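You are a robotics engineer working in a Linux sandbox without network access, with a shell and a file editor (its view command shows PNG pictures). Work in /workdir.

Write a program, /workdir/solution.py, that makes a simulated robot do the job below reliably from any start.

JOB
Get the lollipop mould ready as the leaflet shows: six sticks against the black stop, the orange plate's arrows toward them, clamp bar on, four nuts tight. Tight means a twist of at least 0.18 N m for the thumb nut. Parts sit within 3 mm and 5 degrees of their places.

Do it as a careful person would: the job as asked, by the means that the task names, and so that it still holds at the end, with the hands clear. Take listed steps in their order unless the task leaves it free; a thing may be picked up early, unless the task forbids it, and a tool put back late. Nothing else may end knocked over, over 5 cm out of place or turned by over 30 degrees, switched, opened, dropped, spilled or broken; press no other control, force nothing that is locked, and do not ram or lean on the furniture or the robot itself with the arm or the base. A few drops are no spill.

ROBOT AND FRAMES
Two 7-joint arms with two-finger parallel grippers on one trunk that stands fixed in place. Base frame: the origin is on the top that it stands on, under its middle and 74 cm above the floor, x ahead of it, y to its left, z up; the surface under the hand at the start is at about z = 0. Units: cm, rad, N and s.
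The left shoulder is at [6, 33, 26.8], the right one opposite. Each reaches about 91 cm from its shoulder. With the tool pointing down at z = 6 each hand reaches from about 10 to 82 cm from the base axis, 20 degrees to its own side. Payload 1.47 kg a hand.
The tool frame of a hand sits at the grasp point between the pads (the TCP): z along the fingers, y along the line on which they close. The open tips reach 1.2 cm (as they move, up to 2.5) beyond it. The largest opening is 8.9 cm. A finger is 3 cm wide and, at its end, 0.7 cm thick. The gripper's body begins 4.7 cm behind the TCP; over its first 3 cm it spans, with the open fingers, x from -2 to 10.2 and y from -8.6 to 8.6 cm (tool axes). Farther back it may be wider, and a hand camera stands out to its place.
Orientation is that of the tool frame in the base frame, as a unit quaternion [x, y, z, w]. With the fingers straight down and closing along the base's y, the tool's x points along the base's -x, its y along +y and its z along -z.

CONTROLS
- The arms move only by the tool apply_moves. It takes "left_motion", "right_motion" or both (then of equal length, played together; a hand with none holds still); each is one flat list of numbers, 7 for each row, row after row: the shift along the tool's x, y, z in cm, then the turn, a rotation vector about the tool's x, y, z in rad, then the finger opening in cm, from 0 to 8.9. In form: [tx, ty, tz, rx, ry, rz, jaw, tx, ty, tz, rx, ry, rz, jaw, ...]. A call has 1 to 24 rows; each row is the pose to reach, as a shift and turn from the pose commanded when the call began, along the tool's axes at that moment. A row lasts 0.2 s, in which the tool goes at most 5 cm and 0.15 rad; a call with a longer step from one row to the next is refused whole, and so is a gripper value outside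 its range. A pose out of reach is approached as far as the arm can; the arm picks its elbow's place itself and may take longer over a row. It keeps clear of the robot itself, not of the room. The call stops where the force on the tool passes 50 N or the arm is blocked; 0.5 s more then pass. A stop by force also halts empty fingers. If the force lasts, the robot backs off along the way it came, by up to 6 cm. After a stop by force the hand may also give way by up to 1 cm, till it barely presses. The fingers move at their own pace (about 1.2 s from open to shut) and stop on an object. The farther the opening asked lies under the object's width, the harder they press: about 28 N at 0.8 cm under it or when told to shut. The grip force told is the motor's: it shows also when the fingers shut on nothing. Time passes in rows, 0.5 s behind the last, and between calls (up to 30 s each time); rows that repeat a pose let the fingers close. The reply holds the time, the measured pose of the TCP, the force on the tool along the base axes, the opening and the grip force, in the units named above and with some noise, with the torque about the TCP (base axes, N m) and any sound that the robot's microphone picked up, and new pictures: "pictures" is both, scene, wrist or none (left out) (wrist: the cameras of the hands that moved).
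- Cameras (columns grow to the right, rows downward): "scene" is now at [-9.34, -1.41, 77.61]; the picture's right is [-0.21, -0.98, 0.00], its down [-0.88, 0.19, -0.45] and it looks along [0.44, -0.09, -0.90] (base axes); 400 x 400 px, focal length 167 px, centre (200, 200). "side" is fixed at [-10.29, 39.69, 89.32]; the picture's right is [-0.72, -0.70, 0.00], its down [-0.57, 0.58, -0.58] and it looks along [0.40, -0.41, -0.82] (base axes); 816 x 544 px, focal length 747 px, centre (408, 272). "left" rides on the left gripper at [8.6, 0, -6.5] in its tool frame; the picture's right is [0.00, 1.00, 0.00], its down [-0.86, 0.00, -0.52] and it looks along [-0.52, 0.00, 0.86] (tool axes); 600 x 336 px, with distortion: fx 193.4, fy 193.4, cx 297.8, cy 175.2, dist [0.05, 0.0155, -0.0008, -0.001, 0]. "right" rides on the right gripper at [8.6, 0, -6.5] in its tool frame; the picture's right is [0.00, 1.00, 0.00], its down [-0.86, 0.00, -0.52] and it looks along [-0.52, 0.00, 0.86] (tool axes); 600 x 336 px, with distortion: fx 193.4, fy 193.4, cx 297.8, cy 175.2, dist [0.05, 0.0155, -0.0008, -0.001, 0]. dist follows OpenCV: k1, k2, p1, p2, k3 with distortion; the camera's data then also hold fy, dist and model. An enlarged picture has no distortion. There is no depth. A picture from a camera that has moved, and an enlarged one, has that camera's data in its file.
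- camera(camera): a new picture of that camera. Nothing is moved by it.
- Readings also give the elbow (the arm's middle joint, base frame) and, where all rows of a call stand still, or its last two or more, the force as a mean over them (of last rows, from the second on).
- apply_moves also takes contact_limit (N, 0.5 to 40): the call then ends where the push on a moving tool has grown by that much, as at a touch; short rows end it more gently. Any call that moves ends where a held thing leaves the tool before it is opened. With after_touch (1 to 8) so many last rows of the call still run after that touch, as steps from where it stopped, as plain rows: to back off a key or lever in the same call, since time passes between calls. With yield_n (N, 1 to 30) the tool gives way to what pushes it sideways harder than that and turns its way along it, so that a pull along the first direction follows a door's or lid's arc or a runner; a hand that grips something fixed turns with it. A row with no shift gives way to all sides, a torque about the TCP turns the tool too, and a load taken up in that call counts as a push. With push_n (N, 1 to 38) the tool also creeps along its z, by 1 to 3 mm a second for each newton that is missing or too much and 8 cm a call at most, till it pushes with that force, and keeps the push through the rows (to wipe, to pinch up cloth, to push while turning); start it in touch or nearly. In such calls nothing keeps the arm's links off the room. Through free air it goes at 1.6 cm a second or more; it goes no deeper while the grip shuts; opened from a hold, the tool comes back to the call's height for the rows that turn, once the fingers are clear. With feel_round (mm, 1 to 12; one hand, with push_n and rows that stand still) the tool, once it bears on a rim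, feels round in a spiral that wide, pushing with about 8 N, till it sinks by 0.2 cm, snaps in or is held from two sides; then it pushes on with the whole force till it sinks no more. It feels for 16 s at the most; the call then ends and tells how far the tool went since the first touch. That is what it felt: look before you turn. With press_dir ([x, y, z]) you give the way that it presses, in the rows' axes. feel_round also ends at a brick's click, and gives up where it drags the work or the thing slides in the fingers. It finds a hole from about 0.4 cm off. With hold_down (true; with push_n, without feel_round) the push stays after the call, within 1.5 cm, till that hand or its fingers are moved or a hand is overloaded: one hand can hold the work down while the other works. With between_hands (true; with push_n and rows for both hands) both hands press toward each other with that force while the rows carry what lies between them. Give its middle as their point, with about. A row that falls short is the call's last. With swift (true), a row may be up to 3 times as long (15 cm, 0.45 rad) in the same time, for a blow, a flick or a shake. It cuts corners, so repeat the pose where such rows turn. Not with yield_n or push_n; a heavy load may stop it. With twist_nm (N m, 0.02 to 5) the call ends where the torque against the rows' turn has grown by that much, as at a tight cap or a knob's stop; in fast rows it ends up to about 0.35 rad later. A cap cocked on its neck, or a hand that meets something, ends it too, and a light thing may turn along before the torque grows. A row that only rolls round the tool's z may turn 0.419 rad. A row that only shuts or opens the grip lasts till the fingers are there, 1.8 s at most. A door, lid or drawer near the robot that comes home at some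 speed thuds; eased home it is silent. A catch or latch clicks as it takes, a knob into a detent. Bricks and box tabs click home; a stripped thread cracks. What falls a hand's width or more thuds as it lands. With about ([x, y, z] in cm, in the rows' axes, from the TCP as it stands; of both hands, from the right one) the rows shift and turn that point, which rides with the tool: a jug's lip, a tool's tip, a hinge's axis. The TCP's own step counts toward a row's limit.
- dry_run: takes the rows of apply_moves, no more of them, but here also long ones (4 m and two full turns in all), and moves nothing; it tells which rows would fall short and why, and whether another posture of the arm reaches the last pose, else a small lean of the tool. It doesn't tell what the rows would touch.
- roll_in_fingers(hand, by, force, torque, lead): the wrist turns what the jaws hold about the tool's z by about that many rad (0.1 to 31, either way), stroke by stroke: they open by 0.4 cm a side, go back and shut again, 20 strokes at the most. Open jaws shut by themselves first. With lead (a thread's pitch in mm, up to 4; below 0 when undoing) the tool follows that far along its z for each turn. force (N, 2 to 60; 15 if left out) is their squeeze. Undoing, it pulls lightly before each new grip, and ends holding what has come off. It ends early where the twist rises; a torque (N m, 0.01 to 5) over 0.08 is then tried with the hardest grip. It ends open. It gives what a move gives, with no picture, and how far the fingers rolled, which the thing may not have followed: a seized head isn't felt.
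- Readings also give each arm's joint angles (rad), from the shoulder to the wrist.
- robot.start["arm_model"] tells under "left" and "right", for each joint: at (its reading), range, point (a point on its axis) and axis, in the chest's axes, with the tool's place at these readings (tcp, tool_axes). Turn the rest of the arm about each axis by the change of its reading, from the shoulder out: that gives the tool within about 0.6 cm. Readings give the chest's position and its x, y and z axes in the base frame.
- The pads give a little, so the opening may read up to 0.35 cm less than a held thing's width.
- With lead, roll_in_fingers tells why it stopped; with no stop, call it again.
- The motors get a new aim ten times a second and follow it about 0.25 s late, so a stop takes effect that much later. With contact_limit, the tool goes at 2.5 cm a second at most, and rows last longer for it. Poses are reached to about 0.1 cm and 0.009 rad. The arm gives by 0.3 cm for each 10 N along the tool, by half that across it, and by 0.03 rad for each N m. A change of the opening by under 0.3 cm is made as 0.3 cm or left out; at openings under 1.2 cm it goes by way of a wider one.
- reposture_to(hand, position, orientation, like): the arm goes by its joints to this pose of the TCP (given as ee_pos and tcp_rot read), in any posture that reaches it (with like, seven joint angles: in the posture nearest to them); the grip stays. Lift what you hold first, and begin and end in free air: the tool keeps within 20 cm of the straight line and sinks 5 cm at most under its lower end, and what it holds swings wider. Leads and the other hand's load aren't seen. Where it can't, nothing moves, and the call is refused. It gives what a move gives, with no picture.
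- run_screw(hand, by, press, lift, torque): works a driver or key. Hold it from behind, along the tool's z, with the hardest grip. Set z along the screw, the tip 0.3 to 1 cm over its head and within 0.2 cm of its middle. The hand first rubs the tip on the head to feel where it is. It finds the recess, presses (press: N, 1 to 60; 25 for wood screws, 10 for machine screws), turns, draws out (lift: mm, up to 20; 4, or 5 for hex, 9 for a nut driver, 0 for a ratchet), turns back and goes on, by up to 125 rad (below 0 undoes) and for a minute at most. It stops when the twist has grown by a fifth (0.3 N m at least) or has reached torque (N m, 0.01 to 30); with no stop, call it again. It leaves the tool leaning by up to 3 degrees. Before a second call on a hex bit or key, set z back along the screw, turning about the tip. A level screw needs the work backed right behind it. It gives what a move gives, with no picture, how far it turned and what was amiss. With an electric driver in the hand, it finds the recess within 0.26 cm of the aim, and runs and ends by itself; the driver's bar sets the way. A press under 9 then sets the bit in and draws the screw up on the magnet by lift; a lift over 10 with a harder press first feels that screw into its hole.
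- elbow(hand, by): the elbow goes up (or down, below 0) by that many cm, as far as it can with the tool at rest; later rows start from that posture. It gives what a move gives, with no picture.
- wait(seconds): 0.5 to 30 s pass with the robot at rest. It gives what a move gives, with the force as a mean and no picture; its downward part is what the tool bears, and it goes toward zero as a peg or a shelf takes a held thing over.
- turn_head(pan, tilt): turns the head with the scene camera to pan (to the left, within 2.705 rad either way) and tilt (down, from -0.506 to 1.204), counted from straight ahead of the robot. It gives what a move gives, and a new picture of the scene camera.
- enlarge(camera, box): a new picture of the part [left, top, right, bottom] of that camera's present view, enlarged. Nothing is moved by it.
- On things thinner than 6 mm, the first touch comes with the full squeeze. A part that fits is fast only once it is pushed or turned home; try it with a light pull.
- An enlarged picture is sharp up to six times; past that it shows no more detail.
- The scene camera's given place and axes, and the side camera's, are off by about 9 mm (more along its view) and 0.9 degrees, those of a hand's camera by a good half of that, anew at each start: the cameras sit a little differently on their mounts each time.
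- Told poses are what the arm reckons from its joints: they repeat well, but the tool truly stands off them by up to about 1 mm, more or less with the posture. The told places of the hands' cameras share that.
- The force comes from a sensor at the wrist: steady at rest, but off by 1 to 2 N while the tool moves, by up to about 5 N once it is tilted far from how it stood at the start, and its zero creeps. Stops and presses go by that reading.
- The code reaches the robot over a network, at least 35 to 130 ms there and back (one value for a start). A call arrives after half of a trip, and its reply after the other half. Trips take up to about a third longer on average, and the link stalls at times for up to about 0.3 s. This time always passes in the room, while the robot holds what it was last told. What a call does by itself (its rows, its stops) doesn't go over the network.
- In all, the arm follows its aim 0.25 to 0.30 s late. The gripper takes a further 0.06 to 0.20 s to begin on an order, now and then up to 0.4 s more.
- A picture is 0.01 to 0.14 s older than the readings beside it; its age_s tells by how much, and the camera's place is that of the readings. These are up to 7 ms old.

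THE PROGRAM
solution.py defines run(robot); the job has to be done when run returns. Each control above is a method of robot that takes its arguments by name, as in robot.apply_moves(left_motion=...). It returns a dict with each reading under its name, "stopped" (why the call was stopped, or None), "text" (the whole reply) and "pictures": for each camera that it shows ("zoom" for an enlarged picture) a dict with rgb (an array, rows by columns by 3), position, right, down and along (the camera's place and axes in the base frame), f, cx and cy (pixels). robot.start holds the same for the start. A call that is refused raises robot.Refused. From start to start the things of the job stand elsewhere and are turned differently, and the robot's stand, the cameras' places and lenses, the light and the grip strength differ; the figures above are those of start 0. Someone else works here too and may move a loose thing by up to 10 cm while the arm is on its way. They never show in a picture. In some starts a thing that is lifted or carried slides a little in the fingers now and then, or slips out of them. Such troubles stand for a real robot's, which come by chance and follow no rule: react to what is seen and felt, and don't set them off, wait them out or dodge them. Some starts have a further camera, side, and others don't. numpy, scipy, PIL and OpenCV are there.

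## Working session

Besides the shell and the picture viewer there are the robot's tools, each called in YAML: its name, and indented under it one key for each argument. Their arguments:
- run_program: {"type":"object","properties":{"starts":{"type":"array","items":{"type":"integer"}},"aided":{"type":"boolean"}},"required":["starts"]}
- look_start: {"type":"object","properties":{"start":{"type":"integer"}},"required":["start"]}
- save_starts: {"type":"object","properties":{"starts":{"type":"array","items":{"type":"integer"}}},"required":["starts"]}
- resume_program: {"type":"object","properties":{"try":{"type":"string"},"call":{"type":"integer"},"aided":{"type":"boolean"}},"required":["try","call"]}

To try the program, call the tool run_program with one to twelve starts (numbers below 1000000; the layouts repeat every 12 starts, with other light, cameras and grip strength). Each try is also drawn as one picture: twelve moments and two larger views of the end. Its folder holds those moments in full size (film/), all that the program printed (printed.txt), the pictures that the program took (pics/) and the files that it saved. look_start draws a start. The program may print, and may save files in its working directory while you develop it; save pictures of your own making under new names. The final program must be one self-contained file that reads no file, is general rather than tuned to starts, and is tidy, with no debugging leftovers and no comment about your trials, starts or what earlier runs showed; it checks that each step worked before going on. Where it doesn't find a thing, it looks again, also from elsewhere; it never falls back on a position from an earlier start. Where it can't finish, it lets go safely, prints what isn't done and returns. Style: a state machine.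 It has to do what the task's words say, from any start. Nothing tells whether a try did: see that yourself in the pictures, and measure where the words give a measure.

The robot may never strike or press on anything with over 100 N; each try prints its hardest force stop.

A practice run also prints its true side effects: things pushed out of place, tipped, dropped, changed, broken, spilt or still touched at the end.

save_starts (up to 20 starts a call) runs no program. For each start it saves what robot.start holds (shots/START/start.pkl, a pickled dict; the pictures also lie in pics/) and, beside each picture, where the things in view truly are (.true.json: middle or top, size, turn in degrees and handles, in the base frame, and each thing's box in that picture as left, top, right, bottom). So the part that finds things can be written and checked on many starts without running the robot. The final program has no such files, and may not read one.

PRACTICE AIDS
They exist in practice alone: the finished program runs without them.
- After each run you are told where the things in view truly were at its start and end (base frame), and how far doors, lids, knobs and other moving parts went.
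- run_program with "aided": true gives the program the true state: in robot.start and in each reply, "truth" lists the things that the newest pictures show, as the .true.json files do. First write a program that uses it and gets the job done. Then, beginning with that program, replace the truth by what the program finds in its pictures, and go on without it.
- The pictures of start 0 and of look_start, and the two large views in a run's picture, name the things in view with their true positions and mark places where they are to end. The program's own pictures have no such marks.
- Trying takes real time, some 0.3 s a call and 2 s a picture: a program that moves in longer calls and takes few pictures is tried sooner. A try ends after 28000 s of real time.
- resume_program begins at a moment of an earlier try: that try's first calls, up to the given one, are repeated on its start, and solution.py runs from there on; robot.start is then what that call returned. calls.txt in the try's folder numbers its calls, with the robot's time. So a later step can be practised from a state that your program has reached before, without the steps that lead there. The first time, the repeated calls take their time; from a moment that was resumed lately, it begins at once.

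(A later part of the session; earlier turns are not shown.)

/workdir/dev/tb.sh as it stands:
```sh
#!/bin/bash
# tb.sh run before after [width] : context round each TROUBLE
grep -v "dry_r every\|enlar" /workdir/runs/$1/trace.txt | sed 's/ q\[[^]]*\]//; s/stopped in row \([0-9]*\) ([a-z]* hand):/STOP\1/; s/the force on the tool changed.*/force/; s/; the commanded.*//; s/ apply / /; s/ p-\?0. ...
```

run_program:
  starts: [154,166,190,202,130,99,123,135,100,124,96,108]

```text
start 154: the program ran to its end; ended at 83 s after 51 calls; force stops 0; side effects: none; picture: runs/045_start154/film.png
truly, at the start (base frame, cm): lollipop mould base middle [20.1, 14.7, 2.0], turned -96.0 degrees; lollipop stick middle [35.8, 55.6, 1.9], turned -94.0 degrees; lollipop stick middle [35.5, 52.0, 1.9], turned -94.0 degrees; lollipop stick middle [35.3, 48.4, 1.9], turned -94.0 degrees; lollipop stick middle [35.0, 44.9, 1.9], turned -94.0 degrees; lollipop stick middle [34.7, 41.3, 1.9], turned -94.0 degrees; lollipop stick middle [34.5, 37.7, 1.9], turned -94.0 degrees; mould top plate middle [22.0, -18.9, 1.9], turned -91.0 degrees; clamp bar middle [14.0, -18.9, 1.8], turned -91.0 degrees; thumb nut middle [19.0, 48.4, 0.8], turned -73.0 degrees; thumb nut middle [16.7, 35.5, 0.8], turned -68.0 degrees; thumb nut middle [18.9, 42.1, 0.8], turned -109.0 degrees; thumb nut middle [31.7, 25.3, 0.8], turned -88.0 degrees; mould leaflet middle [52.8, 18.1, 13.3], turned -92.0 degrees; stick rest middle [35.1, 46.6, 1.1], turned -94.0 degrees; cocoa butter tub middle [63.5, 48.5, 4.8], turned -90.0 degrees
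truly, at the end (base frame, cm): lollipop mould base middle [20.0, 11.8, 2.0], turned -105.0 degrees; lollipop stick middle [35.8, 55.6, 1.9], turned -94.0 degrees; lollipop stick middle [35.5, 52.0, 1.9], turned -94.0 degrees; lollipop stick middle [35.3, 48.4, 1.9], turned -94.0 degrees; lollipop stick middle [35.0, 44.9, 1.9], turned -94.0 degrees; lollipop stick middle [34.7, 41.3, 1.9], turned -94.0 degrees; lollipop stick middle [34.5, 37.7, 1.9], turned -94.0 degrees; mould top plate middle [22.0, -18.9, 1.9], turned -91.0 degrees; clamp bar middle [14.0, -18.9, 1.8], turned -91.0 degrees; thumb nut middle [19.0, 48.4, 0.8], turned -73.0 degrees; thumb nut middle [16.7, 35.5, 0.8], turned -68.0 degrees; thumb nut middle [18.9, 42.1, 0.8], turned -109.0 degrees; thumb nut middle [31.7, 25.3, 0.8], turned -88.0 degrees; stick rest middle [35.1, 46.6, 1.1], turned -94.0 degrees; sprinkles tub middle [63.5, 67.0, 4.8], turned -90.0 degrees; cocoa butter tub middle [63.5, 48.5, 4.8], turned -90.0 degrees
room 1.38 slides 1
The mould is ready.
sim 82s real 86s

start 166: the program ran to its end; ended at 72 s after 50 calls; force stops 0; side effects: none; picture: runs/045_start166/film.png
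truly, at the start (base frame, cm): lollipop mould base middle [20.1, 14.7, 2.0], turned -96.0 degrees; lollipop stick middle [35.8, 55.6, 1.9], turned -94.0 degrees; lollipop stick middle [35.5, 52.0, 1.9], turned -94.0 degrees; lollipop stick middle [35.3, 48.4, 1.9], turned -94.0 degrees; lollipop stick middle [35.0, 44.9, 1.9], turned -94.0 degrees; lollipop stick middle [34.7, 41.3, 1.9], turned -94.0 degrees; lollipop stick middle [34.5, 37.7, 1.9], turned -94.0 degrees; mould top plate middle [22.0, -18.9, 1.9], turned -91.0 degrees; clamp bar middle [14.0, -18.9, 1.8], turned -91.0 degrees; thumb nut middle [19.0, 48.4, 0.8], turned -73.0 degrees; thumb nut middle [16.7, 35.5, 0.8], turned -68.0 degrees; thumb nut middle [18.9, 42.1, 0.8], turned -109.0 degrees; thumb nut middle [31.7, 25.3, 0.8], turned -88.0 degrees; mould leaflet middle [52.8, 18.1, 13.3], turned -92.0 degrees; icing sugar tub middle [63.5, -18.5, 4.8], turned -90.0 degrees; plate rest middle [18.0, -18.9, 0.7], turned -91.0 degrees
truly, at the end (base frame, cm): lollipop mould base middle [19.9, 12.4, 2.0], turned -108.0 degrees; lollipop stick middle [35.8, 55.6, 1.9], turned -94.0 degrees; lollipop stick middle [35.5, 52.0, 1.9], turned -94.0 degrees; lollipop stick middle [35.3, 48.4, 1.9], turned -94.0 degrees; lollipop stick middle [35.0, 44.9, 1.9], turned -94.0 degrees; lollipop stick middle [34.7, 41.3, 1.9], turned -94.0 degrees; lollipop stick middle [34.5, 37.7, 1.9], turned -94.0 degrees; mould top plate middle [22.0, -18.9, 1.9], turned -91.0 degrees; clamp bar middle [14.0, -18.9, 1.8], turned -91.0 degrees; thumb nut middle [19.0, 48.4, 0.8], turned -73.0 degrees; thumb nut middle [16.7, 35.5, 0.8], turned -68.0 degrees; thumb nut middle [18.9, 42.1, 0.8], turned -109.0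 degrees; thumb nut middle [31.7, 25.3, 0.8], turned -88.0 degrees; stick rest middle [35.1, 46.6, 1.1], turned -94.0 degrees; sprinkles tub middle [63.5, 67.0, 4.8], turned -90.0 degrees; cocoa butter tub middle [63.5, 48.5, 4.8], turned -90.0 degrees
room 1.5 slides 1
The mould is ready.
sim 72s real 61s

start 190: the program ran to its end; ended at 78 s after 52 calls; force stops 0; side effects: none; picture: runs/045_start190/film.png
truly, at the start (base frame, cm): lollipop mould base middle [20.1, 14.7, 2.0], turned -96.0 degrees; lollipop stick middle [35.8, 55.6, 1.9], turned -94.0 degrees; lollipop stick middle [35.5, 52.0, 1.9], turned -94.0 degrees; lollipop stick middle [35.3, 48.4, 1.9], turned -94.0 degrees; lollipop stick middle [35.0, 44.9, 1.9], turned -94.0 degrees; lollipop stick middle [34.7, 41.3, 1.9], turned -94.0 degrees; lollipop stick middle [34.5, 37.7, 1.9], turned -94.0 degrees; mould top plate middle [22.0, -18.9, 1.9], turned -91.0 degrees; clamp bar middle [14.0, -18.9, 1.8], turned -91.0 degrees; thumb nut middle [19.0, 48.4, 0.8], turned -73.0 degrees; thumb nut middle [16.7, 35.5, 0.8], turned -68.0 degrees; thumb nut middle [18.9, 42.1, 0.8], turned -109.0 degrees; thumb nut middle [31.7, 25.3, 0.8], turned -88.0 degrees; mould leaflet middle [52.8, 18.1, 13.3], turned -92.0 degrees; stick rest middle [35.1, 46.6, 1.1], turned -94.0 degrees; icing sugar tub middle [63.5, -18.5, 4.8], turned -90.0 degrees
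truly, at the end (base frame, cm): lollipop mould base middle [21.5, 11.9, 2.0], turned -99.0 degrees; lollipop stick middle [35.8, 55.6, 1.9], turned -94.0 degrees; lollipop stick middle [35.5, 52.0, 1.9], turned -94.0 degrees; lollipop stick middle [35.3, 48.4, 1.9], turned -94.0 degrees; lollipop stick middle [35.0, 44.9, 1.9], turned -94.0 degrees; lollipop stick middle [34.7, 41.3, 1.9], turned -94.0 degrees; lollipop stick middle [34.5, 37.7, 1.9], turned -94.0 degrees; mould top plate middle [22.0, -18.9, 1.9], turned -91.0 degrees; clamp bar middle [14.0, -18.9, 1.8], turned -91.0 degrees; thumb nut middle [19.0, 48.4, 0.8], turned -73.0 degrees; thumb nut middle [16.7, 35.5, 0.8], turned -68.0 degrees; thumb nut middle [18.9, 42.1, 0.8], turned -109.0 degrees; thumb nut middle [31.7, 25.3, 0.8], turned -88.0 degrees; stick rest middle [35.1, 46.6, 1.1], turned -94.0 degrees; sprinkles tub middle [63.5, 67.0, 4.8], turned -90.0 degrees; cocoa butter tub middle [63.5, 48.5, 4.8], turned -90.0 degrees
room 1.44 slides 1
The mould is ready.
sim 78s real 62s

start 202: the program ran to its end; ended at 76 s after 50 calls; force stops 0; side effects: none; picture: runs/045_start202/film.png
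truly, at the start (base frame, cm): lollipop mould base middle [20.1, 14.8, 2.0], turned -96.0 degrees; lollipop stick middle [35.8, 55.6, 1.9], turned -94.0 degrees; lollipop stick middle [35.5, 52.1, 1.9], turned -94.0 degrees; lollipop stick middle [35.3, 48.5, 1.9], turned -94.0 degrees; lollipop stick middle [35.0, 44.9, 1.9], turned -94.0 degrees; lollipop stick middle [34.7, 41.3, 1.9], turned -94.0 degrees; lollipop stick middle [34.5, 37.7, 1.9], turned -94.0 degrees; mould top plate middle [22.1, -18.9, 1.9], turned -91.0 degrees; clamp bar middle [14.1, -18.9, 1.8], turned -91.0 degrees; thumb nut middle [19.0, 48.4, 0.8], turned -72.0 degrees; thumb nut middle [16.7, 35.5, 0.8], turned -68.0 degrees; thumb nut middle [18.9, 42.1, 0.8], turned -109.0 degrees; thumb nut middle [31.7, 25.3, 0.8], turned -88.0 degrees; mould leaflet middle [52.8, 18.1, 13.3], turned -92.0 degrees; stick rest middle [35.1, 46.6, 1.1], turned -94.0 degrees; icing sugar tub middle [63.5, -18.5, 4.8], turned -90.0 degrees
truly, at the end (base frame, cm): lollipop mould base middle [20.0, 11.9, 2.0], turned -105.0 degrees; lollipop stick middle [35.8, 55.6, 1.9], turned -94.0 degrees; lollipop stick middle [35.5, 52.1, 1.9], turned -94.0 degrees; lollipop stick middle [35.3, 48.5, 1.9], turned -94.0 degrees; lollipop stick middle [35.0, 44.9, 1.9], turned -94.0 degrees; lollipop stick middle [34.7, 41.3, 1.9], turned -94.0 degrees; lollipop stick middle [34.5, 37.7, 1.9], turned -94.0 degrees; mould top plate middle [22.1, -18.9, 1.9], turned -91.0 degrees; clamp bar middle [14.1, -18.9, 1.8], turned -91.0 degrees; thumb nut middle [19.0, 48.4, 0.8], turned -72.0 degrees; thumb nut middle [16.7, 35.5, 0.8], turned -68.0 degrees; thumb nut middle [18.9, 42.1, 0.8], turned -109.0 degrees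; thumb nut middle [31.7, 25.3, 0.8], turned -88.0 degrees; stick rest middle [35.1, 46.6, 1.1], turned -94.0 degrees; sprinkles tub middle [63.5, 67.0, 4.8], turned -90.0 degrees; cocoa butter tub middle [63.5, 48.5, 4.8], turned -90.0 degrees
room 1.33 slides 1
The mould is ready.
sim 76s real 83s

start 130: the program ran to its end; ended at 72 s after 50 calls; force stops 0; side effects: none; picture: runs/045_start130/film.png
truly, at the start (base frame, cm): lollipop mould base middle [20.1, 14.7, 2.0], turned -96.0 degrees; lollipop stick middle [35.8, 55.6, 1.9], turned -94.0 degrees; lollipop stick middle [35.5, 52.0, 1.9], turned -94.0 degrees; lollipop stick middle [35.3, 48.4, 1.9], turned -94.0 degrees; lollipop stick middle [35.0, 44.9, 1.9], turned -94.0 degrees; lollipop stick middle [34.7, 41.3, 1.9], turned -94.0 degrees; lollipop stick middle [34.5, 37.7, 1.9], turned -94.0 degrees; mould top plate middle [22.0, -18.9, 1.9], turned -91.0 degrees; clamp bar middle [14.0, -18.9, 1.8], turned -91.0 degrees; thumb nut middle [19.0, 48.4, 0.8], turned -73.0 degrees; thumb nut middle [16.7, 35.5, 0.8], turned -68.0 degrees; thumb nut middle [18.9, 42.1, 0.8], turned -109.0 degrees; thumb nut middle [31.7, 25.3, 0.8], turned -88.0 degrees; stick rest middle [35.1, 46.6, 1.1], turned -94.0 degrees; mould leaflet middle [52.8, 18.1, 13.3], turned -92.0 degrees; cocoa butter tub middle [63.5, 48.5, 4.8], turned -90.0 degrees
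truly, at the end (base frame, cm): lollipop mould base middle [19.8, 12.3, 2.0], turned -108.0 degrees; lollipop stick middle [35.8, 55.6, 1.9], turned -94.0 degrees; lollipop stick middle [35.5, 52.0, 1.9], turned -94.0 degrees; lollipop stick middle [35.3, 48.4, 1.9], turned -94.0 degrees; lollipop stick middle [35.0, 44.9, 1.9], turned -94.0 degrees; lollipop stick middle [34.7, 41.3, 1.9], turned -94.0 degrees; lollipop stick middle [34.5, 37.7, 1.9], turned -94.0 degrees; mould top plate middle [22.0, -18.9, 1.9], turned -91.0 degrees; clamp bar middle [14.0, -18.9, 1.8], turned -91.0 degrees; thumb nut middle [19.0, 48.4, 0.8], turned -73.0 degrees; thumb nut middle [16.7, 35.5, 0.8], turned -68.0 degrees; thumb nut middle [18.9, 42.1, 0.8], turned -109.0 degrees; thumb nut middle [31.7, 25.3, 0.8], turned -88.0 degrees; stick rest middle [35.1, 46.6, 1.1], turned -94.0 degrees; sprinkles tub middle [63.5, 67.0, 4.8], turned -90.0 degrees; cocoa butter tub middle [63.5, 48.5, 4.8], turned -90.0 degrees
room 1.46 slides 1
The mould is ready.
sim 72s real 79s

start 99: the program ran to its end; ended at 119 s after 90 calls; force stops 0; side effects: none; picture: runs/045_start99/film.png
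truly, at the start (base frame, cm): lollipop mould base middle [14.6, -11.2, 2.0], turned -92.0 degrees; lollipop stick middle [33.9, 24.5, 1.9], turned -98.0 degrees; lollipop stick middle [33.4, 21.0, 1.9], turned -98.0 degrees; lollipop stick middle [32.8, 17.4, 1.9], turned -98.0 degrees; lollipop stick middle [32.3, 13.8, 1.9], turned -98.0 degrees; lollipop stick middle [31.8, 10.3, 1.9], turned -98.0 degrees; lollipop stick middle [31.3, 6.7, 1.9], turned -98.0 degrees; mould top plate middle [31.3, -45.2, 1.9], turned -82.0 degrees; clamp bar middle [23.3, -46.3, 1.8], turned -82.0 degrees; thumb nut middle [22.8, 28.1, 0.8], turned -113.0 degrees; thumb nut middle [6.0, 11.8, 0.8], turned -51.0 degrees; thumb nut middle [14.7, 9.2, 0.8], turned -101.0 degrees; thumb nut middle [21.6, 9.3, 0.8], turned -98.0 degrees; sprinkles tub middle [58.5, 42.0, 4.8], turned -90.0 degrees; mould leaflet middle [50.2, -9.6, 13.3], turned -90.0 degrees; cocoa butter tub middle [58.5, 23.5, 4.8], turned -90.0 degrees
truly, at the end (base frame, cm): lollipop mould base middle [18.0, -9.4, 2.0], turned -79.0 degrees; lollipop stick middle [33.9, 24.5, 1.9], turned -98.0 degrees; lollipop stick middle [33.4, 21.0, 1.9], turned -98.0 degrees; lollipop stick middle [32.8, 17.4, 1.9], turned -98.0 degrees; lollipop stick middle [32.3, 13.8, 1.9], turned -98.0 degrees; lollipop stick middle [31.8, 10.3, 1.9], turned -98.0 degrees; lollipop stick middle [31.3, 6.7, 1.9], turned -98.0 degrees; mould top plate middle [31.3, -45.2, 1.9], turned -82.0 degrees; clamp bar middle [23.3, -46.3, 1.8], turned -82.0 degrees; thumb nut middle [22.8, 28.1, 0.8], turned -113.0 degrees; thumb nut middle [6.0, 11.8, 0.8], turned -51.0 degrees; thumb nut middle [14.7, 9.2, 0.8], turned -101.0 degrees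; thumb nut middle [21.6, 9.3, 0.8], turned -98.0 degrees; milk powder tub middle [58.5, -62.0, 4.8], turned -90.0 degrees; plate rest middle [27.3, -45.7, 0.7], turned -82.0 degrees; icing sugar tub middle [58.5, -43.5, 4.8], turned -90.0 degrees
room 0.43 slides 2
The mould is ready.
sim 119s real 93s

start 123: the program ran to its end; ended at 80 s after 51 calls; force stops 0; side effects: none; picture: runs/045_start123/film.png
truly, at the start (base frame, cm): lollipop mould base middle [14.6, -11.2, 2.0], turned -92.0 degrees; lollipop stick middle [33.9, 24.5, 1.9], turned -98.0 degrees; lollipop stick middle [33.4, 21.0, 1.9], turned -98.0 degrees; lollipop stick middle [32.8, 17.4, 1.9], turned -98.0 degrees; lollipop stick middle [32.3, 13.8, 1.9], turned -98.0 degrees; lollipop stick middle [31.8, 10.3, 1.9], turned -98.0 degrees; lollipop stick middle [31.3, 6.7, 1.9], turned -98.0 degrees; mould top plate middle [31.3, -45.2, 1.9], turned -82.0 degrees; clamp bar middle [23.3, -46.3, 1.8], turned -82.0 degrees; thumb nut middle [22.8, 28.1, 0.8], turned -113.0 degrees; thumb nut middle [6.0, 11.8, 0.8], turned -51.0 degrees; thumb nut middle [14.7, 9.2, 0.8], turned -101.0 degrees; thumb nut middle [21.6, 9.3, 0.8], turned -98.0 degrees; sprinkles tub middle [58.5, 42.0, 4.8], turned -90.0 degrees; mould leaflet middle [50.2, -9.6, 13.3], turned -90.0 degrees; cocoa butter tub middle [58.5, 23.5, 4.8], turned -90.0 degrees
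truly, at the end (base frame, cm): lollipop mould base middle [17.2, -8.5, 2.0], turned -80.0 degrees; lollipop stick middle [33.9, 24.5, 1.9], turned -98.0 degrees; lollipop stick middle [33.4, 21.0, 1.9], turned -98.0 degrees; lollipop stick middle [32.8, 17.4, 1.9], turned -98.0 degrees; lollipop stick middle [32.3, 13.8, 1.9], turned -98.0 degrees; lollipop stick middle [31.8, 10.3, 1.9], turned -98.0 degrees; lollipop stick middle [31.3, 6.7, 1.9], turned -98.0 degrees; mould top plate middle [31.3, -45.2, 1.9], turned -82.0 degrees; clamp bar middle [23.3, -46.3, 1.8], turned -82.0 degrees; thumb nut middle [22.8, 28.1, 0.8], turned -113.0 degrees; thumb nut middle [6.0, 11.8, 0.8], turned -51.0 degrees; thumb nut middle [14.7, 9.2, 0.8], turned -101.0 degrees; thumb nut middle [21.6, 9.3, 0.8], turned -98.0 degrees; milk powder tub middle [58.5, -62.0, 4.8], turned -90.0 degrees; plate rest middle [27.3, -45.7, 0.7], turned -82.0 degrees; icing sugar tub middle [58.5, -43.5, 4.8], turned -90.0 degrees
room 0.49 slides 1
The mould is ready.
sim 80s real 84s

start 135: the program ran to its end; ended at 108 s after 76 calls; force stops 0; side effects: none; picture: runs/045_start135/film.png
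truly, at the start (base frame, cm): lollipop mould base middle [14.6, -11.2, 2.0], turned -92.0 degrees; lollipop stick middle [33.9, 24.5, 1.9], turned -98.0 degrees; lollipop stick middle [33.4, 21.0, 1.9], turned -98.0 degrees; lollipop stick middle [32.8, 17.4, 1.9], turned -98.0 degrees; lollipop stick middle [32.3, 13.8, 1.9], turned -98.0 degrees; lollipop stick middle [31.8, 10.3, 1.9], turned -98.0 degrees; lollipop stick middle [31.3, 6.7, 1.9], turned -98.0 degrees; mould top plate middle [31.3, -45.2, 1.9], turned -82.0 degrees; clamp bar middle [23.3, -46.3, 1.8], turned -82.0 degrees; thumb nut middle [22.8, 28.1, 0.8], turned -113.0 degrees; thumb nut middle [6.0, 11.8, 0.8], turned -51.0 degrees; thumb nut middle [14.7, 9.2, 0.8], turned -101.0 degrees; thumb nut middle [21.6, 9.3, 0.8], turned -98.0 degrees; mould leaflet middle [50.2, -9.6, 13.3], turned -90.0 degrees; stick rest middle [32.6, 15.6, 1.1], turned -98.0 degrees; cocoa butter tub middle [58.5, 23.5, 4.8], turned -90.0 degrees
truly, at the end (base frame, cm): lollipop mould base middle [17.9, -9.4, 2.0], turned -79.0 degrees; lollipop stick middle [33.9, 24.5, 1.9], turned -98.0 degrees; lollipop stick middle [33.4, 21.0, 1.9], turned -98.0 degrees; lollipop stick middle [32.8, 17.4, 1.9], turned -98.0 degrees; lollipop stick middle [32.3, 13.8, 1.9], turned -98.0 degrees; lollipop stick middle [31.8, 10.3, 1.9], turned -98.0 degrees; lollipop stick middle [31.3, 6.7, 1.9], turned -98.0 degrees; mould top plate middle [31.3, -45.2, 1.9], turned -82.0 degrees; clamp bar middle [23.3, -46.3, 1.8], turned -82.0 degrees; thumb nut middle [22.8, 28.1, 0.8], turned -113.0 degrees; thumb nut middle [6.0, 11.8, 0.8], turned -51.0 degrees; thumb nut middle [14.7, 9.2, 0.8], turned -101.0 degrees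; thumb nut middle [21.6, 9.3, 0.8], turned -98.0 degrees; milk powder tub middle [58.5, -62.0, 4.8], turned -90.0 degrees; plate rest middle [27.3, -45.7, 0.7], turned -82.0 degrees; icing sugar tub middle [58.5, -43.5, 4.8], turned -90.0 degrees
room 0.42 slides 2
The mould is ready.
sim 108s real 98s

start 100: the program ran to its end; ended at 73 s after 51 calls; force stops 0; side effects: none; picture: runs/045_start100/film.png
truly, at the start (base frame, cm): lollipop mould base middle [19.2, -13.4, 2.0], turned -92.0 degrees; lollipop stick middle [33.6, 25.3, 1.9], turned -79.0 degrees; lollipop stick middle [34.3, 21.8, 1.9], turned -79.0 degrees; lollipop stick middle [35.0, 18.2, 1.9], turned -79.0 degrees; lollipop stick middle [35.7, 14.7, 1.9], turned -79.0 degrees; lollipop stick middle [36.3, 11.2, 1.9], turned -79.0 degrees; lollipop stick middle [37.0, 7.6, 1.9], turned -79.0 degrees; mould top plate middle [30.7, -51.8, 1.9], turned -102.0 degrees; clamp bar middle [22.9, -50.2, 1.8], turned -102.0 degrees; thumb nut middle [17.9, 25.0, 0.8], turned -103.0 degrees; thumb nut middle [14.8, 12.9, 0.8], turned -93.0 degrees; thumb nut middle [20.2, 14.3, 0.8], turned -62.0 degrees; thumb nut middle [36.0, -6.7, 0.8], turned -59.0 degrees; mould leaflet middle [55.5, -14.9, 13.3], turned -88.0 degrees; stick rest middle [35.3, 16.4, 1.1], turned -79.0 degrees; cocoa butter tub middle [63.5, 18.5, 4.8], turned -90.0 degrees
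truly, at the end (base frame, cm): lollipop mould base middle [20.6, -11.7, 2.0], turned -81.0 degrees; lollipop stick middle [33.6, 25.3, 1.9], turned -79.0 degrees; lollipop stick middle [34.3, 21.8, 1.9], turned -79.0 degrees; lollipop stick middle [35.0, 18.2, 1.9], turned -79.0 degrees; lollipop stick middle [35.7, 14.7, 1.9], turned -79.0 degrees; lollipop stick middle [36.3, 11.2, 1.9], turned -79.0 degrees; lollipop stick middle [37.0, 7.6, 1.9], turned -79.0 degrees; mould top plate middle [30.7, -51.8, 1.9], turned -102.0 degrees; clamp bar middle [22.9, -50.2, 1.8], turned -102.0 degrees; thumb nut middle [17.9, 25.0, 0.8], turned -103.0 degrees; thumb nut middle [14.8, 12.9, 0.8], turned -93.0 degrees; thumb nut middle [20.2, 14.3, 0.8], turned -62.0 degrees; thumb nut middle [36.0, -6.7, 0.8], turned -59.0 degrees; plate rest middle [26.8, -51.0, 0.7], turned -102.0 degrees; blue plug middle [25.7, 83.5, 0.6], turned -90.0 degrees; milk powder tub middle [63.5, -67.0, 4.8], turned -90.0 degrees
room 0.72 slides 1
The mould is ready.
sim 73s real 61s

start 124: the program ran to its end; ended at 77 s after 52 calls; force stops 0; side effects: none; picture: runs/045_start124/film.png
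truly, at the start (base frame, cm): lollipop mould base middle [19.2, -13.4, 2.0], turned -92.0 degrees; lollipop stick middle [33.6, 25.3, 1.9], turned -79.0 degrees; lollipop stick middle [34.3, 21.8, 1.9], turned -79.0 degrees; lollipop stick middle [35.0, 18.2, 1.9], turned -79.0 degrees; lollipop stick middle [35.7, 14.7, 1.9], turned -79.0 degrees; lollipop stick middle [36.3, 11.2, 1.9], turned -79.0 degrees; lollipop stick middle [37.0, 7.6, 1.9], turned -79.0 degrees; mould top plate middle [30.7, -51.8, 1.9], turned -102.0 degrees; clamp bar middle [22.9, -50.2, 1.8], turned -102.0 degrees; thumb nut middle [17.9, 25.0, 0.8], turned -103.0 degrees; thumb nut middle [14.8, 12.9, 0.8], turned -93.0 degrees; thumb nut middle [20.2, 14.3, 0.8], turned -62.0 degrees; thumb nut middle [36.0, -6.7, 0.8], turned -59.0 degrees; mould leaflet middle [55.5, -14.9, 13.3], turned -88.0 degrees; stick rest middle [35.3, 16.4, 1.1], turned -79.0 degrees; cocoa butter tub middle [63.5, 18.5, 4.8], turned -90.0 degrees
truly, at the end (base frame, cm): lollipop mould base middle [20.5, -11.6, 2.0], turned -82.0 degrees; lollipop stick middle [33.6, 25.3, 1.9], turned -79.0 degrees; lollipop stick middle [34.3, 21.8, 1.9], turned -79.0 degrees; lollipop stick middle [35.0, 18.2, 1.9], turned -79.0 degrees; lollipop stick middle [35.7, 14.7, 1.9], turned -79.0 degrees; lollipop stick middle [36.3, 11.2, 1.9], turned -79.0 degrees; lollipop stick middle [37.0, 7.6, 1.9], turned -79.0 degrees; mould top plate middle [30.7, -51.8, 1.9], turned -102.0 degrees; clamp bar middle [22.9, -50.2, 1.8], turned -102.0 degrees; thumb nut middle [17.9, 25.0, 0.8], turned -103.0 degrees; thumb nut middle [14.8, 12.9, 0.8], turned -93.0 degrees; thumb nut middle [20.2, 14.3, 0.8], turned -62.0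 degrees; thumb nut middle [36.0, -6.7, 0.8], turned -59.0 degrees; plate rest middle [26.8, -51.0, 0.7], turned -102.0 degrees; blue plug middle [25.7, 83.5, 0.6], turned -90.0 degrees; milk powder tub middle [63.5, -67.0, 4.8], turned -90.0 degrees
room 0.56 slides 1
The mould is ready.
sim 77s real 80s

start 96: the program ran to its end; ended at 73 s after 51 calls; force stops 0; side effects: none; picture: runs/045_start96/film.png
truly, at the start (base frame, cm): lollipop mould base middle [18.7, -8.5, 2.0], turned -91.0 degrees; lollipop stick middle [32.4, 24.1, 1.9], turned -80.0 degrees; lollipop stick middle [33.0, 20.5, 1.9], turned -80.0 degrees; lollipop stick middle [33.7, 17.0, 1.9], turned -80.0 degrees; lollipop stick middle [34.3, 13.5, 1.9], turned -80.0 degrees; lollipop stick middle [34.9, 9.9, 1.9], turned -80.0 degrees; lollipop stick middle [35.6, 6.4, 1.9], turned -80.0 degrees; mould top plate middle [31.6, -43.6, 1.9], turned -114.0 degrees; clamp bar middle [24.3, -40.3, 1.8], turned -114.0 degrees; thumb nut middle [30.4, 30.5, 0.8], turned -100.0 degrees; thumb nut middle [16.9, 14.9, 0.8], turned -102.0 degrees; thumb nut middle [19.2, 9.8, 0.8], turned -81.0 degrees; thumb nut middle [35.3, -2.0, 0.8], turned -116.0 degrees; mould leaflet middle [52.0, -7.2, 13.3], turned -90.0 degrees; stick rest middle [34.0, 15.2, 1.1], turned -80.0 degrees; cocoa butter tub middle [63.5, 23.5, 4.8], turned -90.0 degrees
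truly, at the end (base frame, cm): lollipop mould base middle [19.8, -7.8, 2.0], turned -90.0 degrees; lollipop stick middle [32.4, 24.1, 1.9], turned -80.0 degrees; lollipop stick middle [33.0, 20.5, 1.9], turned -80.0 degrees; lollipop stick middle [33.7, 17.0, 1.9], turned -80.0 degrees; lollipop stick middle [34.3, 13.5, 1.9], turned -80.0 degrees; lollipop stick middle [34.9, 9.9, 1.9], turned -80.0 degrees; lollipop stick middle [35.6, 6.4, 1.9], turned -80.0 degrees; mould top plate middle [31.6, -43.6, 1.9], turned -114.0 degrees; clamp bar middle [24.3, -40.3, 1.8], turned -114.0 degrees; thumb nut middle [30.4, 30.5, 0.8], turned -100.0 degrees; thumb nut middle [16.9, 14.9, 0.8], turned -102.0 degrees; thumb nut middle [19.2, 9.8, 0.8], turned -81.0 degrees; thumb nut middle [35.3, -2.0, 0.8], turned -116.0 degrees; milk powder tub middle [63.5, -62.0, 4.8], turned -90.0 degrees; plate rest middle [27.9, -42.0, 0.7], turned -114.0 degrees; blue plug middle [25.7, 88.5, 0.6], turned -90.0 degrees
room 1.45 slides 1
The mould is ready.
sim 73s real 76s

start 108: the program ran to its end; ended at 81 s after 53 calls; force stops 0; side effects: none; picture: runs/045_start108/film.png
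truly, at the start (base frame, cm): lollipop mould base middle [18.7, -8.5, 2.0], turned -91.0 degrees; lollipop stick middle [32.4, 24.1, 1.9], turned -80.0 degrees; lollipop stick middle [33.0, 20.5, 1.9], turned -80.0 degrees; lollipop stick middle [33.7, 17.0, 1.9], turned -80.0 degrees; lollipop stick middle [34.3, 13.5, 1.9], turned -80.0 degrees; lollipop stick middle [34.9, 9.9, 1.9], turned -80.0 degrees; lollipop stick middle [35.6, 6.4, 1.9], turned -80.0 degrees; mould top plate middle [31.6, -43.6, 1.9], turned -114.0 degrees; clamp bar middle [24.3, -40.3, 1.8], turned -114.0 degrees; thumb nut middle [30.4, 30.5, 0.8], turned -100.0 degrees; thumb nut middle [16.9, 14.9, 0.8], turned -102.0 degrees; thumb nut middle [19.2, 9.8, 0.8], turned -81.0 degrees; thumb nut middle [35.3, -2.0, 0.8], turned -116.0 degrees; mould leaflet middle [52.0, -7.2, 13.3], turned -90.0 degrees; stick rest middle [34.0, 15.2, 1.1], turned -80.0 degrees; cocoa butter tub middle [63.5, 23.5, 4.8], turned -90.0 degrees
truly, at the end (base frame, cm): lollipop mould base middle [20.0, -8.3, 2.0], turned -85.0 degrees; lollipop stick middle [32.4, 24.1, 1.9], turned -80.0 degrees; lollipop stick middle [33.0, 20.5, 1.9], turned -80.0 degrees; lollipop stick middle [33.7, 17.0, 1.9], turned -80.0 degrees; lollipop stick middle [34.3, 13.5, 1.9], turned -80.0 degrees; lollipop stick middle [34.9, 9.9, 1.9], turned -80.0 degrees; lollipop stick middle [35.6, 6.4, 1.9], turned -80.0 degrees; mould top plate middle [31.6, -43.6, 1.9], turned -114.0 degrees; clamp bar middle [24.3, -40.3, 1.8], turned -114.0 degrees; thumb nut middle [30.4, 30.5, 0.8], turned -100.0 degrees; thumb nut middle [16.9, 14.9, 0.8], turned -102.0 degrees; thumb nut middle [19.2, 9.8, 0.8], turned -81.0 degrees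; thumb nut middle [35.3, -2.0, 0.8], turned -116.0 degrees; milk powder tub middle [63.5, -62.0, 4.8], turned -90.0 degrees; plate rest middle [27.9, -42.0, 0.7], turned -114.0 degrees; blue plug middle [25.7, 88.5, 0.6], turned -90.0 degrees
room 1.76 slides 1
The mould is ready.
sim 81s real 81s
```

```bash
cd /workdir && cat src/f_driver.py; dev/tb.sh 036_start130 22 12 170 "does not get tight"
```

```text
# ------------------------------------------------------------------------------------ screwing

NUT_START = 3.6         # Height of the underside of a nut that has just been set on its stud,
NUT_SEAT = 3.0          # and of a tight one.
TIGHT = 0.21            # N m; the job asks for 0.18.
NUT_GRIP = next(NUT.grips())


class Driver:
    """Turns a nut about its stud with strokes of the hand that all start at the same yaw."""

    def __init__(self, arm, foot, first, sweep):
        self.arm, self.foot, self.first, self.sweep = arm, foot.copy(), first, sweep
        self.turned = 0.0
        self.idle_twist = 0.0

    @staticmethod
    def sweeps(arm, foot, margin):
        """Stretches (first yaw, angle, first posture) through which the hand can turn there."""
        step = np.pi / 18
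        yaws = -np.arange(0, 2 * np.pi, step)
        q, scores = arm.postures([flat((*foot[:2], NUT_SEAT), yaw) @ NUT_GRIP for yaw in yaws])
        for swing in range(len(SWINGS)):
            jump = np.abs(np.roll(q[:, swing], -1, 0) - q[:, swing]).max(1)
            good = scores[:, swing] > margin
            onward = np.tile(good & np.roll(good, -1) & (jump < 0.45), 2)
            for start in np.flatnonzero((onward & ~np.roll(onward, 1))[:len(yaws)]):
                steps = min(np.argmin(onward[start:]), 28)
                if steps >= 2:
                    yield yaws[start], steps * step, q[start, swing]

    def tool_at(self, turned):
        return flat(self.foot, self.first - turned) @ NUT_GRIP

    def twist(self):
        """The torque with which the nut resists."""
        return self.arm.torque[2] - self.idle_twist

    def angle(self):
        """How far the hand is into its stroke."""
        middle = self.sweep / 2
        return middle + wrap(yaw_of(self.tool_at(middle)) - yaw_of(self.arm.tool))

    def roll(self, angle, step, sink=0.0, **options):
        """Turns the hand clockwise about its own axis."""
        count = int(abs(angle) / step) + 1
        rows = [(0, 0, share * sink, 0, 0, share * angle, self.arm.jaw)
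                for share in np.arange(1, count + 1) / count]
        return self.arm.send(np.ravel(rows).tolist(), **options)

    def regrip(self):
        """Opens, goes back to the start of the stroke and shuts on the nut again."""
        arm, start = self.arm, self.tool_at(0)
        arm.fingers(NUT.size[0] + 1.0)
        if self.angle() > 0.05:
            self.roll(-self.angle(), 0.4)
        if gap(arm.aim, start) > 0.05 or angle_between(arm.aim, start) > 0.02:
            arm.move(start)
        self.idle_twist = arm.torque[2]
        arm.fingers(0)
        if abs(arm.width - NUT.size[0]) > 0.3:
            raise Trouble("the fingers did not find the nut on its stud")

    def stroke(self, angle, step, torque=None):
        """Turns the held nut on; given a torque, it ends and tells if the nut resists with that."""
        if self.angle() > self.sweep - 0.15:
            self.regrip()
        before = self.angle()
        angle = min(angle, self.sweep - before)
        lead = THREAD_PITCH / (2 * np.pi) * (self.foot[2] > NUT_SEAT)
        limit = {"twist_nm": max(0.02, torque - self.twist())} if torque else {}
        stopped = self.roll(angle, step, lead * angle, **limit)
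        gained = self.angle() - before
        if "torque" not in (stopped or "") and (stopped or gained < angle / 3):
            raise Trouble("the hand was stopped while turning")
        self.turned += gained
        self.foot[2] -= lead * gained
        return bool(stopped)

    def take_hold(self):
        arm = self.arm
        arm.move(raised(self.tool_at(0), 4), raised(self.tool_at(0), 1.6))
        if arm.feel(self.tool_at(0), 5, step=0.3):
            raise Trouble("the fingers met something on the way down")
        while not arm.in_reach([self.tool_at(turned) for turned in np.linspace(0, self.sweep, 16)]):
            self.sweep *= 0.8
            if self.sweep < 0.25:
                raise Trouble("the hand has no room to turn it")
        self.regrip()

    def run_down(self):
        while not self.stroke(self.sweep, 0.4, 0.1):
            if self.turned > 9 * 2 * np.pi:
                raise Trouble("it does not take its thread")

    def tighten(self):
        """Turns the nut till it resists with the torque asked for, then on till the pads slip."""
        if not any(self.stroke(0.5, 0.05, TIGHT) for _ in range(8)):
            raise Trouble("it does not get tight")
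        enough = self.turned + 1.4
        while self.turned < enough:
            self.stroke(0.8, 0.05)
        self.arm.fingers(NUT.size[0] + 1.0)
400 503.9 L1 [27.15,24.36,6.16] y-30.1 l-0.00 w2.52 g26.9 F[1.4,0.5,0.3] 
401 507.0 L13 [27.16,24.45,6.06] y50.1 l0.00 w2.52 g27.2 F[-0.5,2.9,0.7] 
402 508.2 L1 [27.17,24.35,6.07] y50.1 l0.00 w3.54 g0.0 F[0.2,-0.3,0.0] 
403 511.4 L13 [27.09,24.39,6.05] y-29.5 l-0.00 w3.54 g0.1 F[0.1,-0.3,-0.3] 
404 512.6 L1 [27.13,24.36,6.09] y-29.9 l-0.00 w2.55 g27.0 F[0.1,-1.1,0.2] 
405 516.2 L13 [27.13,24.41,6.0] y49.7 l-0.00 w2.55 g27.2 F[-0.5,4.0,0.9] 
406 517.8 L1 [27.13,24.41,6.0] y49.5 l-0.00 w3.47 g0.1 F[0.3,-0.4,-0.1] 
407 521.0 L13 [27.13,24.37,5.98] y-29.3 l-0.00 w3.47 g0.1 F[0.3,-0.2,0.1] 
408 522.2 L1 [27.14,24.37,5.99] y-29.4 l-0.00 w2.55 g26.7 F[0.1,0.1,0.4] 
409 525.8 L13 [27.13,24.44,5.9] y50.1 l-0.00 w2.55 g26.5 F[-0.7,3.0,0.8] 
410 526.9 L1 [27.17,24.34,5.88] y50.6 l0.00 w3.43 g0.1 F[0.2,-0.1,-0.1] 
411 530.1 L13 [27.12,24.4,5.96] y-29.8 l-0.00 w3.43 g0.1 F[0.2,-0.2,-0.1] 
412 531.3 L1 [27.1,24.39,5.95] y-29.9 l-0.00 w2.52 g26.9 F[-0.6,-0.9,0.1] 
413 532.5 L13 [27.11,24.39,5.94] y-68.8 l-0.00 w2.52 g26.8 F[-0.6,-0.9,-0.2] STOP4 the torque grew by the amount asked
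414 535.3 L11 [27.11,24.39,5.93] y-97.4 l-0.00 w2.52 g26.7 F[1.3,-0.8,0.2] 
415 538.1 L11 [27.11,24.38,5.91] y-126.3 l0.00 w2.52 g26.4 F[-0.8,0.0,0.3] 
416 540.9 L11 [27.13,24.39,5.91] y-154.9 l0.00 w2.52 g26.5 F[0.7,-0.3,-0.2] 
417 543.8 L11 [27.13,24.39,5.9] y176.4 l0.00 w2.52 g26.8 F[-0.4,0.8,0.5] 
418 546.5 L11 [27.13,24.4,5.89] y147.6 l0.00 w2.52 g27.2 F[0.2,0.2,0.0] 
419 549.3 L11 [27.12,24.4,5.89] y119.3 l0.00 w2.52 g26.9 F[-0.1,0.1,-0.1] 
420 552.1 L11 [27.12,24.4,5.88] y90.5 l0.00 w2.52 g26.7 F[0.6,0.1,-0.3] 
421 554.9 L11 [27.13,24.4,5.87] y61.8 l0.00 w2.52 g26.8 F[0.2,0.3,-0.1] 
   # TROUBLE screw it does not get tight
== nut 1:recover t=555 call=421
422 556.1 L1 [27.13,24.4,5.86] y61.8 l0.00 w3.43 g0.1 F[0.4,-0.2,-0.3] 
423 557.1 L2 [27.11,24.44,11.98] y61.8 l0.00 w3.43 g0.0 F[0.5,-0.4,-0.5] 
== nut 1:screw t=557 call=423
== nut 1:choose_sweep t=557 call=423
   # sweep left [-2.09  4.89]
424 558.5 L1 [27.12,24.42,11.97] y61.8 l0.00 w3.84 g0.0 F[0.3,-0.2,-0.4] 
425 563.9 repos L0 [27.2,24.38,12.04] y-30.1 l-0.00 w3.84 g0.0 F[0.4,-0.1,-0.2] 
== nut 1:check_place t=564 call=425
428 566.0 L2 [29.73,28.76,12.05] y-29.8 l-0.00 w3.84 g0.0 F[0.4,-0.2,-0.3] 
   # fit nut [84, 85] sup 0.77 [27.07, 24.41, 3.15] y90.0 d [0.2, 1.5, -4.5, -0.0, 0.0, 0.0]
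   # true ([0.01, 0.12, -0.55], 106.0)
```

```bash
cd /workdir && cat runs/036_start190/printed.txt; dev/tb.sh 036_start190 18 3 150 "too high" | head -90; dev/tb.sh 036_start154 6 4 170 "did not arrive"
```

```text
nut 3: it came to rest 3 mm too high
nut 3: it came to rest 2 mm too high
nut 3: it came to rest 2 mm too high
nut 3: the left hand cannot get down to it
nut 4: the left hand cannot get down to it
The mould is ready.
sim 1339s real 1692s
536 781.0 L1 [19.17,42.31,8.65] y-119.8 l-0.30 w2.57 g24.2 F[0.2,0.6,-0.7] stops so far: 1, the hardest at 50 N
== nut 3:carry t=781 call=536
538 785.2 L17 [23.27,-2.03,9.72] y110.6 l-0.30 w2.57 g23.9 F[0.4,0.7,-0.5] stops so far: 1, the hardest at 50 N
== nut 3:measure_grip t=785 call=538
   # fit nut [96] sup 0.99 [23.16, -1.66, 6.79] y20.7 p0.006 r-0.000 d [-0.1, 0.1, 2.0, 6.2, 0.0, 0.0]
   # part in tool [0.52, 0.01, 2.91] y90.0 p0.290 r0.000 true ([0.55, -0.05, 3.15], 122.0)
== nut 3:track_mould t=786 call=540
   # fit assembly [97] sup 0.82 [21.48, 11.8, 0.29] y-9.2 p-0.003 r-0.002 d [1.4, -0.5, 1.3, -2.7, 1.8, 5.3]
   # grip [0.52, 0.01, 2.91] true ([0.55, -0.05, 3.15], 122.0)
== nut 3:lower t=786 call=541
542 787.8 L2 [23.48,-2.0,7.36] y110.7 l-0.29 w2.57 g24.9 F[0.1,0.5,-0.6] stops so far: 1, the hardest at 50 N
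543 789.8 L10 [23.42,-2.07,6.86] y110.7 l-0.29 w2.51 g24.1 F[0.6,-0.6,-3.5] stops so far: 1, the hardest at 50 N STOP7 force
544 793.3 L15 [23.47,-2.07,6.86] y110.8 l-0.29 w2.51 g24.2 F[-0.9,1.8,6.3] stops so far: 1, the hardest at 50 N
545 796.9 L15 [23.42,-2.04,6.86] y110.8 l-0.29 w2.51 g24.1 F[-0.7,1.2,6.8] stops so far: 1, the hardest at 50 N
546 800.5 L15 [23.4,-2.06,6.86] y110.8 l-0.29 w2.51 g24.1 F[-1.2,1.2,6.6] stops so far: 1, the hardest at 50 N
547 804.1 L15 [23.46,-2.06,6.86] y110.8 l-0.29 w2.51 g24.1 F[-1.6,0.6,6.4] stops so far: 1, the hardest at 50 N
548 807.7 L15 [23.45,-2.07,6.85] y110.8 l-0.30 w2.51 g23.9 F[-2.1,1.2,9.4] stops so far: 1, the hardest at 50 N
549 811.3 L15 [23.43,-2.04,6.85] y110.7 l-0.30 w2.51 g24.0 F[-0.8,0.4,6.2] stops so far: 1, the hardest at 50 N
   # TROUBLE lower it came to rest 3 mm too high
== nut 3:recover t=811 call=549
== nut 3:carry t=811 call=549
550 812.2 L1 [23.47,-2.03,8.33] y110.8 l-0.29 w2.51 g23.9 F[0.3,0.3,-0.6] stops so far: 1, the hardest at 50 N
552 813.8 L4 [23.3,-2.1,9.32] y81.3 l-0.30 w2.51 g24.3 F[0.0,0.4,-0.4] stops so far: 1, the hardest at 50 N
== nut 3:measure_grip t=814 call=552
   # fit nut [98] sup 0.86 [23.27, -1.77, 6.39] y-8.8 p0.005 r-0.003 d [0.1, -0.1, -0.1, -0.0, 0.0, 0.0]
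   # part in tool [0.53, 0.0, 2.91] y90.0 p0.290 r0.000 true ([0.43, 0.0, 3.19], 96.0)
== nut 3:track_mould t=815 call=554
   # fit assembly [99] sup 0.87 [21.49, 11.83, 0.3] y-9.0 p-0.002 r-0.002 d [0.1, 0.2, 0.1, -1.8, 1.8, 3.4]
   # grip [0.53, 0.0, 2.91] true ([0.43, 0.0, 3.19], 96.0)
== nut 3:lower t=815 call=555
556 816.5 L2 [23.34,-1.92,7.28] y81.2 l-0.30 w2.51 g24.2 F[-0.2,0.4,-0.3] stops so far: 1, the hardest at 50 N
557 818.2 L10 [23.33,-2.09,6.83] y81.2 l-0.30 w2.51 g23.6 F[0.0,-0.2,-0.5] stops so far: 1, the hardest at 50 N STOP6 force
558 821.8 L15 [23.33,-2.09,6.83] y81.2 l-0.30 w2.51 g24.3 F[-0.4,-0.9,5.8] stops so far: 1, the hardest at 50 N
559 825.4 L15 [23.33,-2.08,6.83] y81.2 l-0.29 w2.51 g24.4 F[-0.4,-0.9,5.8] stops so far: 1, the hardest at 50 N
560 829.0 L15 [23.33,-2.08,6.82] y81.2 l-0.29 w2.51 g24.2 F[-0.2,-0.8,5.9] stops so far: 1, the hardest at 50 N
561 832.5 L15 [23.33,-2.08,6.81] y81.2 l-0.29 w2.51 g24.3 F[-0.3,-0.8,5.8] stops so far: 1, the hardest at 50 N
562 836.1 L15 [23.39,-2.03,6.79] y81.4 l-0.30 w2.51 g24.4 F[0.3,2.6,9.9] stops so far: 1, the hardest at 50 N
563 839.7 L15 [23.39,-2.03,6.79] y81.2 l-0.30 w2.51 g23.4 F[0.3,1.7,6.9] stops so far: 1, the hardest at 50 N
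   # TROUBLE lower it came to rest 2 mm too high
== nut 3:recover t=840 call=563
== nut 3:carry t=840 call=563
564 840.7 L1 [23.3,-1.99,8.41] y81.2 l-0.30 w2.51 g24.0 F[0.1,0.6,-0.5] stops so far: 1, the hardest at 50 N
566 842.3 L4 [23.06,-1.92,9.31] y51.0 l-0.29 w2.51 g24.7 F[-0.1,-0.2,-0.4] stops so far: 1, the hardest at 50 N
== nut 3:measure_grip t=842 call=566
   # fit nut [100] sup 0.99 [23.29, -1.63, 6.34] y-39.0 p-0.041 r-0.002 d [-0.1, 0.2, -0.2, -42.0, 0.0, -0.0]
   # part in tool [0.51, 0.01, 2.94] y90.0 p0.330 r0.000 true ([0.54, 0.02, 3.13], 66.0)
== nut 3:track_mould t=843 call=568
   # fit assembly [101] sup 0.78 [21.48, 11.95, 0.33] y-8.8 p-0.001 r-0.001 d [-0.4, 1.2, 0.2, -1.2, 0.7, 3.3]
   # grip [0.51, 0.01, 2.94] true ([0.54, 0.02, 3.13], 66.0)
== nut 3:lower t=843 call=569
570 844.9 L2 [23.02,-1.91,7.27] y51.0 l-0.34 w2.51 g23.5 F[-0.4,0.4,0.0] stops so far: 1, the hardest at 50 N
571 846.7 L11 [22.98,-1.94,6.77] y51.0 l-0.34 w2.51 g24.3 F[-0.6,0.4,0.8] stops so far: 1, the hardest at 50 N STOP7 force
572 850.3 L15 [22.98,-1.94,6.77] y51.0 l-0.34 w2.51 g24.2 F[-1.0,0.0,4.3] stops so far: 1, the hardest at 50 N
573 853.9 L15 [22.98,-1.94,6.76] y51.0 l-0.34 w2.51 g24.4 F[-1.5,1.2,7.4] stops so far: 1, the hardest at 50 N
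574 857.5 L15 [22.98,-1.94,6.76] y51.0 l-0.34 w2.51 g23.8 F[-1.4,1.3,7.3] stops so far: 1, the hardest at 50 N
575 861.1 L15 [22.98,-1.94,6.75] y51.1 l-0.34 w2.51 g24.3 F[-2.1,2.7,10.7] stops so far: 1, the hardest at 50 N
576 864.7 L15 [23.23,-1.85,6.7] y51.3 l-0.34 w2.51 g23.9 F[3.8,2.1,6.8] stops so far: 1, the hardest at 50 N
577 868.3 L15 [23.21,-1.86,6.7] y51.3 l-0.34 w2.51 g23.9 F[2.9,2.6,6.8] stops so far: 1, the hardest at 50 N
   # TROUBLE lower it came to rest 2 mm too high
== nut 3:recover t=868 call=577
== nut 3:put_back t=868 call=577
578 869.1 L1 [22.97,-1.89,8.42] y51.0 l-0.34 w2.51 g24.2 F[-0.2,0.5,-0.7] stops so far: 1, the hardest at 50 N
652 1041.8 repos R0 [18.24,27.49,12.07] y-140.2 l-0.00 w3.77 g0.1 F[-0.6,-0.2,-0.2] stops so far: 3, the hardest at 50 N
== nut 4:check_place t=1042 call=652
655 1045.0 R2 [21.32,23.68,12.0] y-140.2 l-0.00 w3.77 g0.0 F[-0.5,0.0,0.1] stops so far: 3, the hardest at 50 N
   # fit nut [114, 115] sup 0.99 [18.15, 27.48, 3.56] y64.9 d [-0.0, 0.1, -0.4, 0.0, 0.0, -0.0]
   # true ([0.04, -0.03, 0.05], -125.0)
658 1047.6 R3 [18.08,27.45,8.65] y-139.8 l-0.00 w3.77 g0.0 F[0.1,0.1,-0.4] stops so far: 3, the hardest at 50 N
   # TROUBLE screw the right hand did not arrive: it fell short
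== nut 4:recover t=1048 call=658
659 1048.6 R1 [18.1,27.45,12.03] y-139.9 l0.00 w3.77 g0.0 F[-0.2,-0.1,-0.1] stops so far: 3, the hardest at 50 N
== nut 4:screw t=1049 call=659
== nut 4:choose_sweep t=1049 call=659
```

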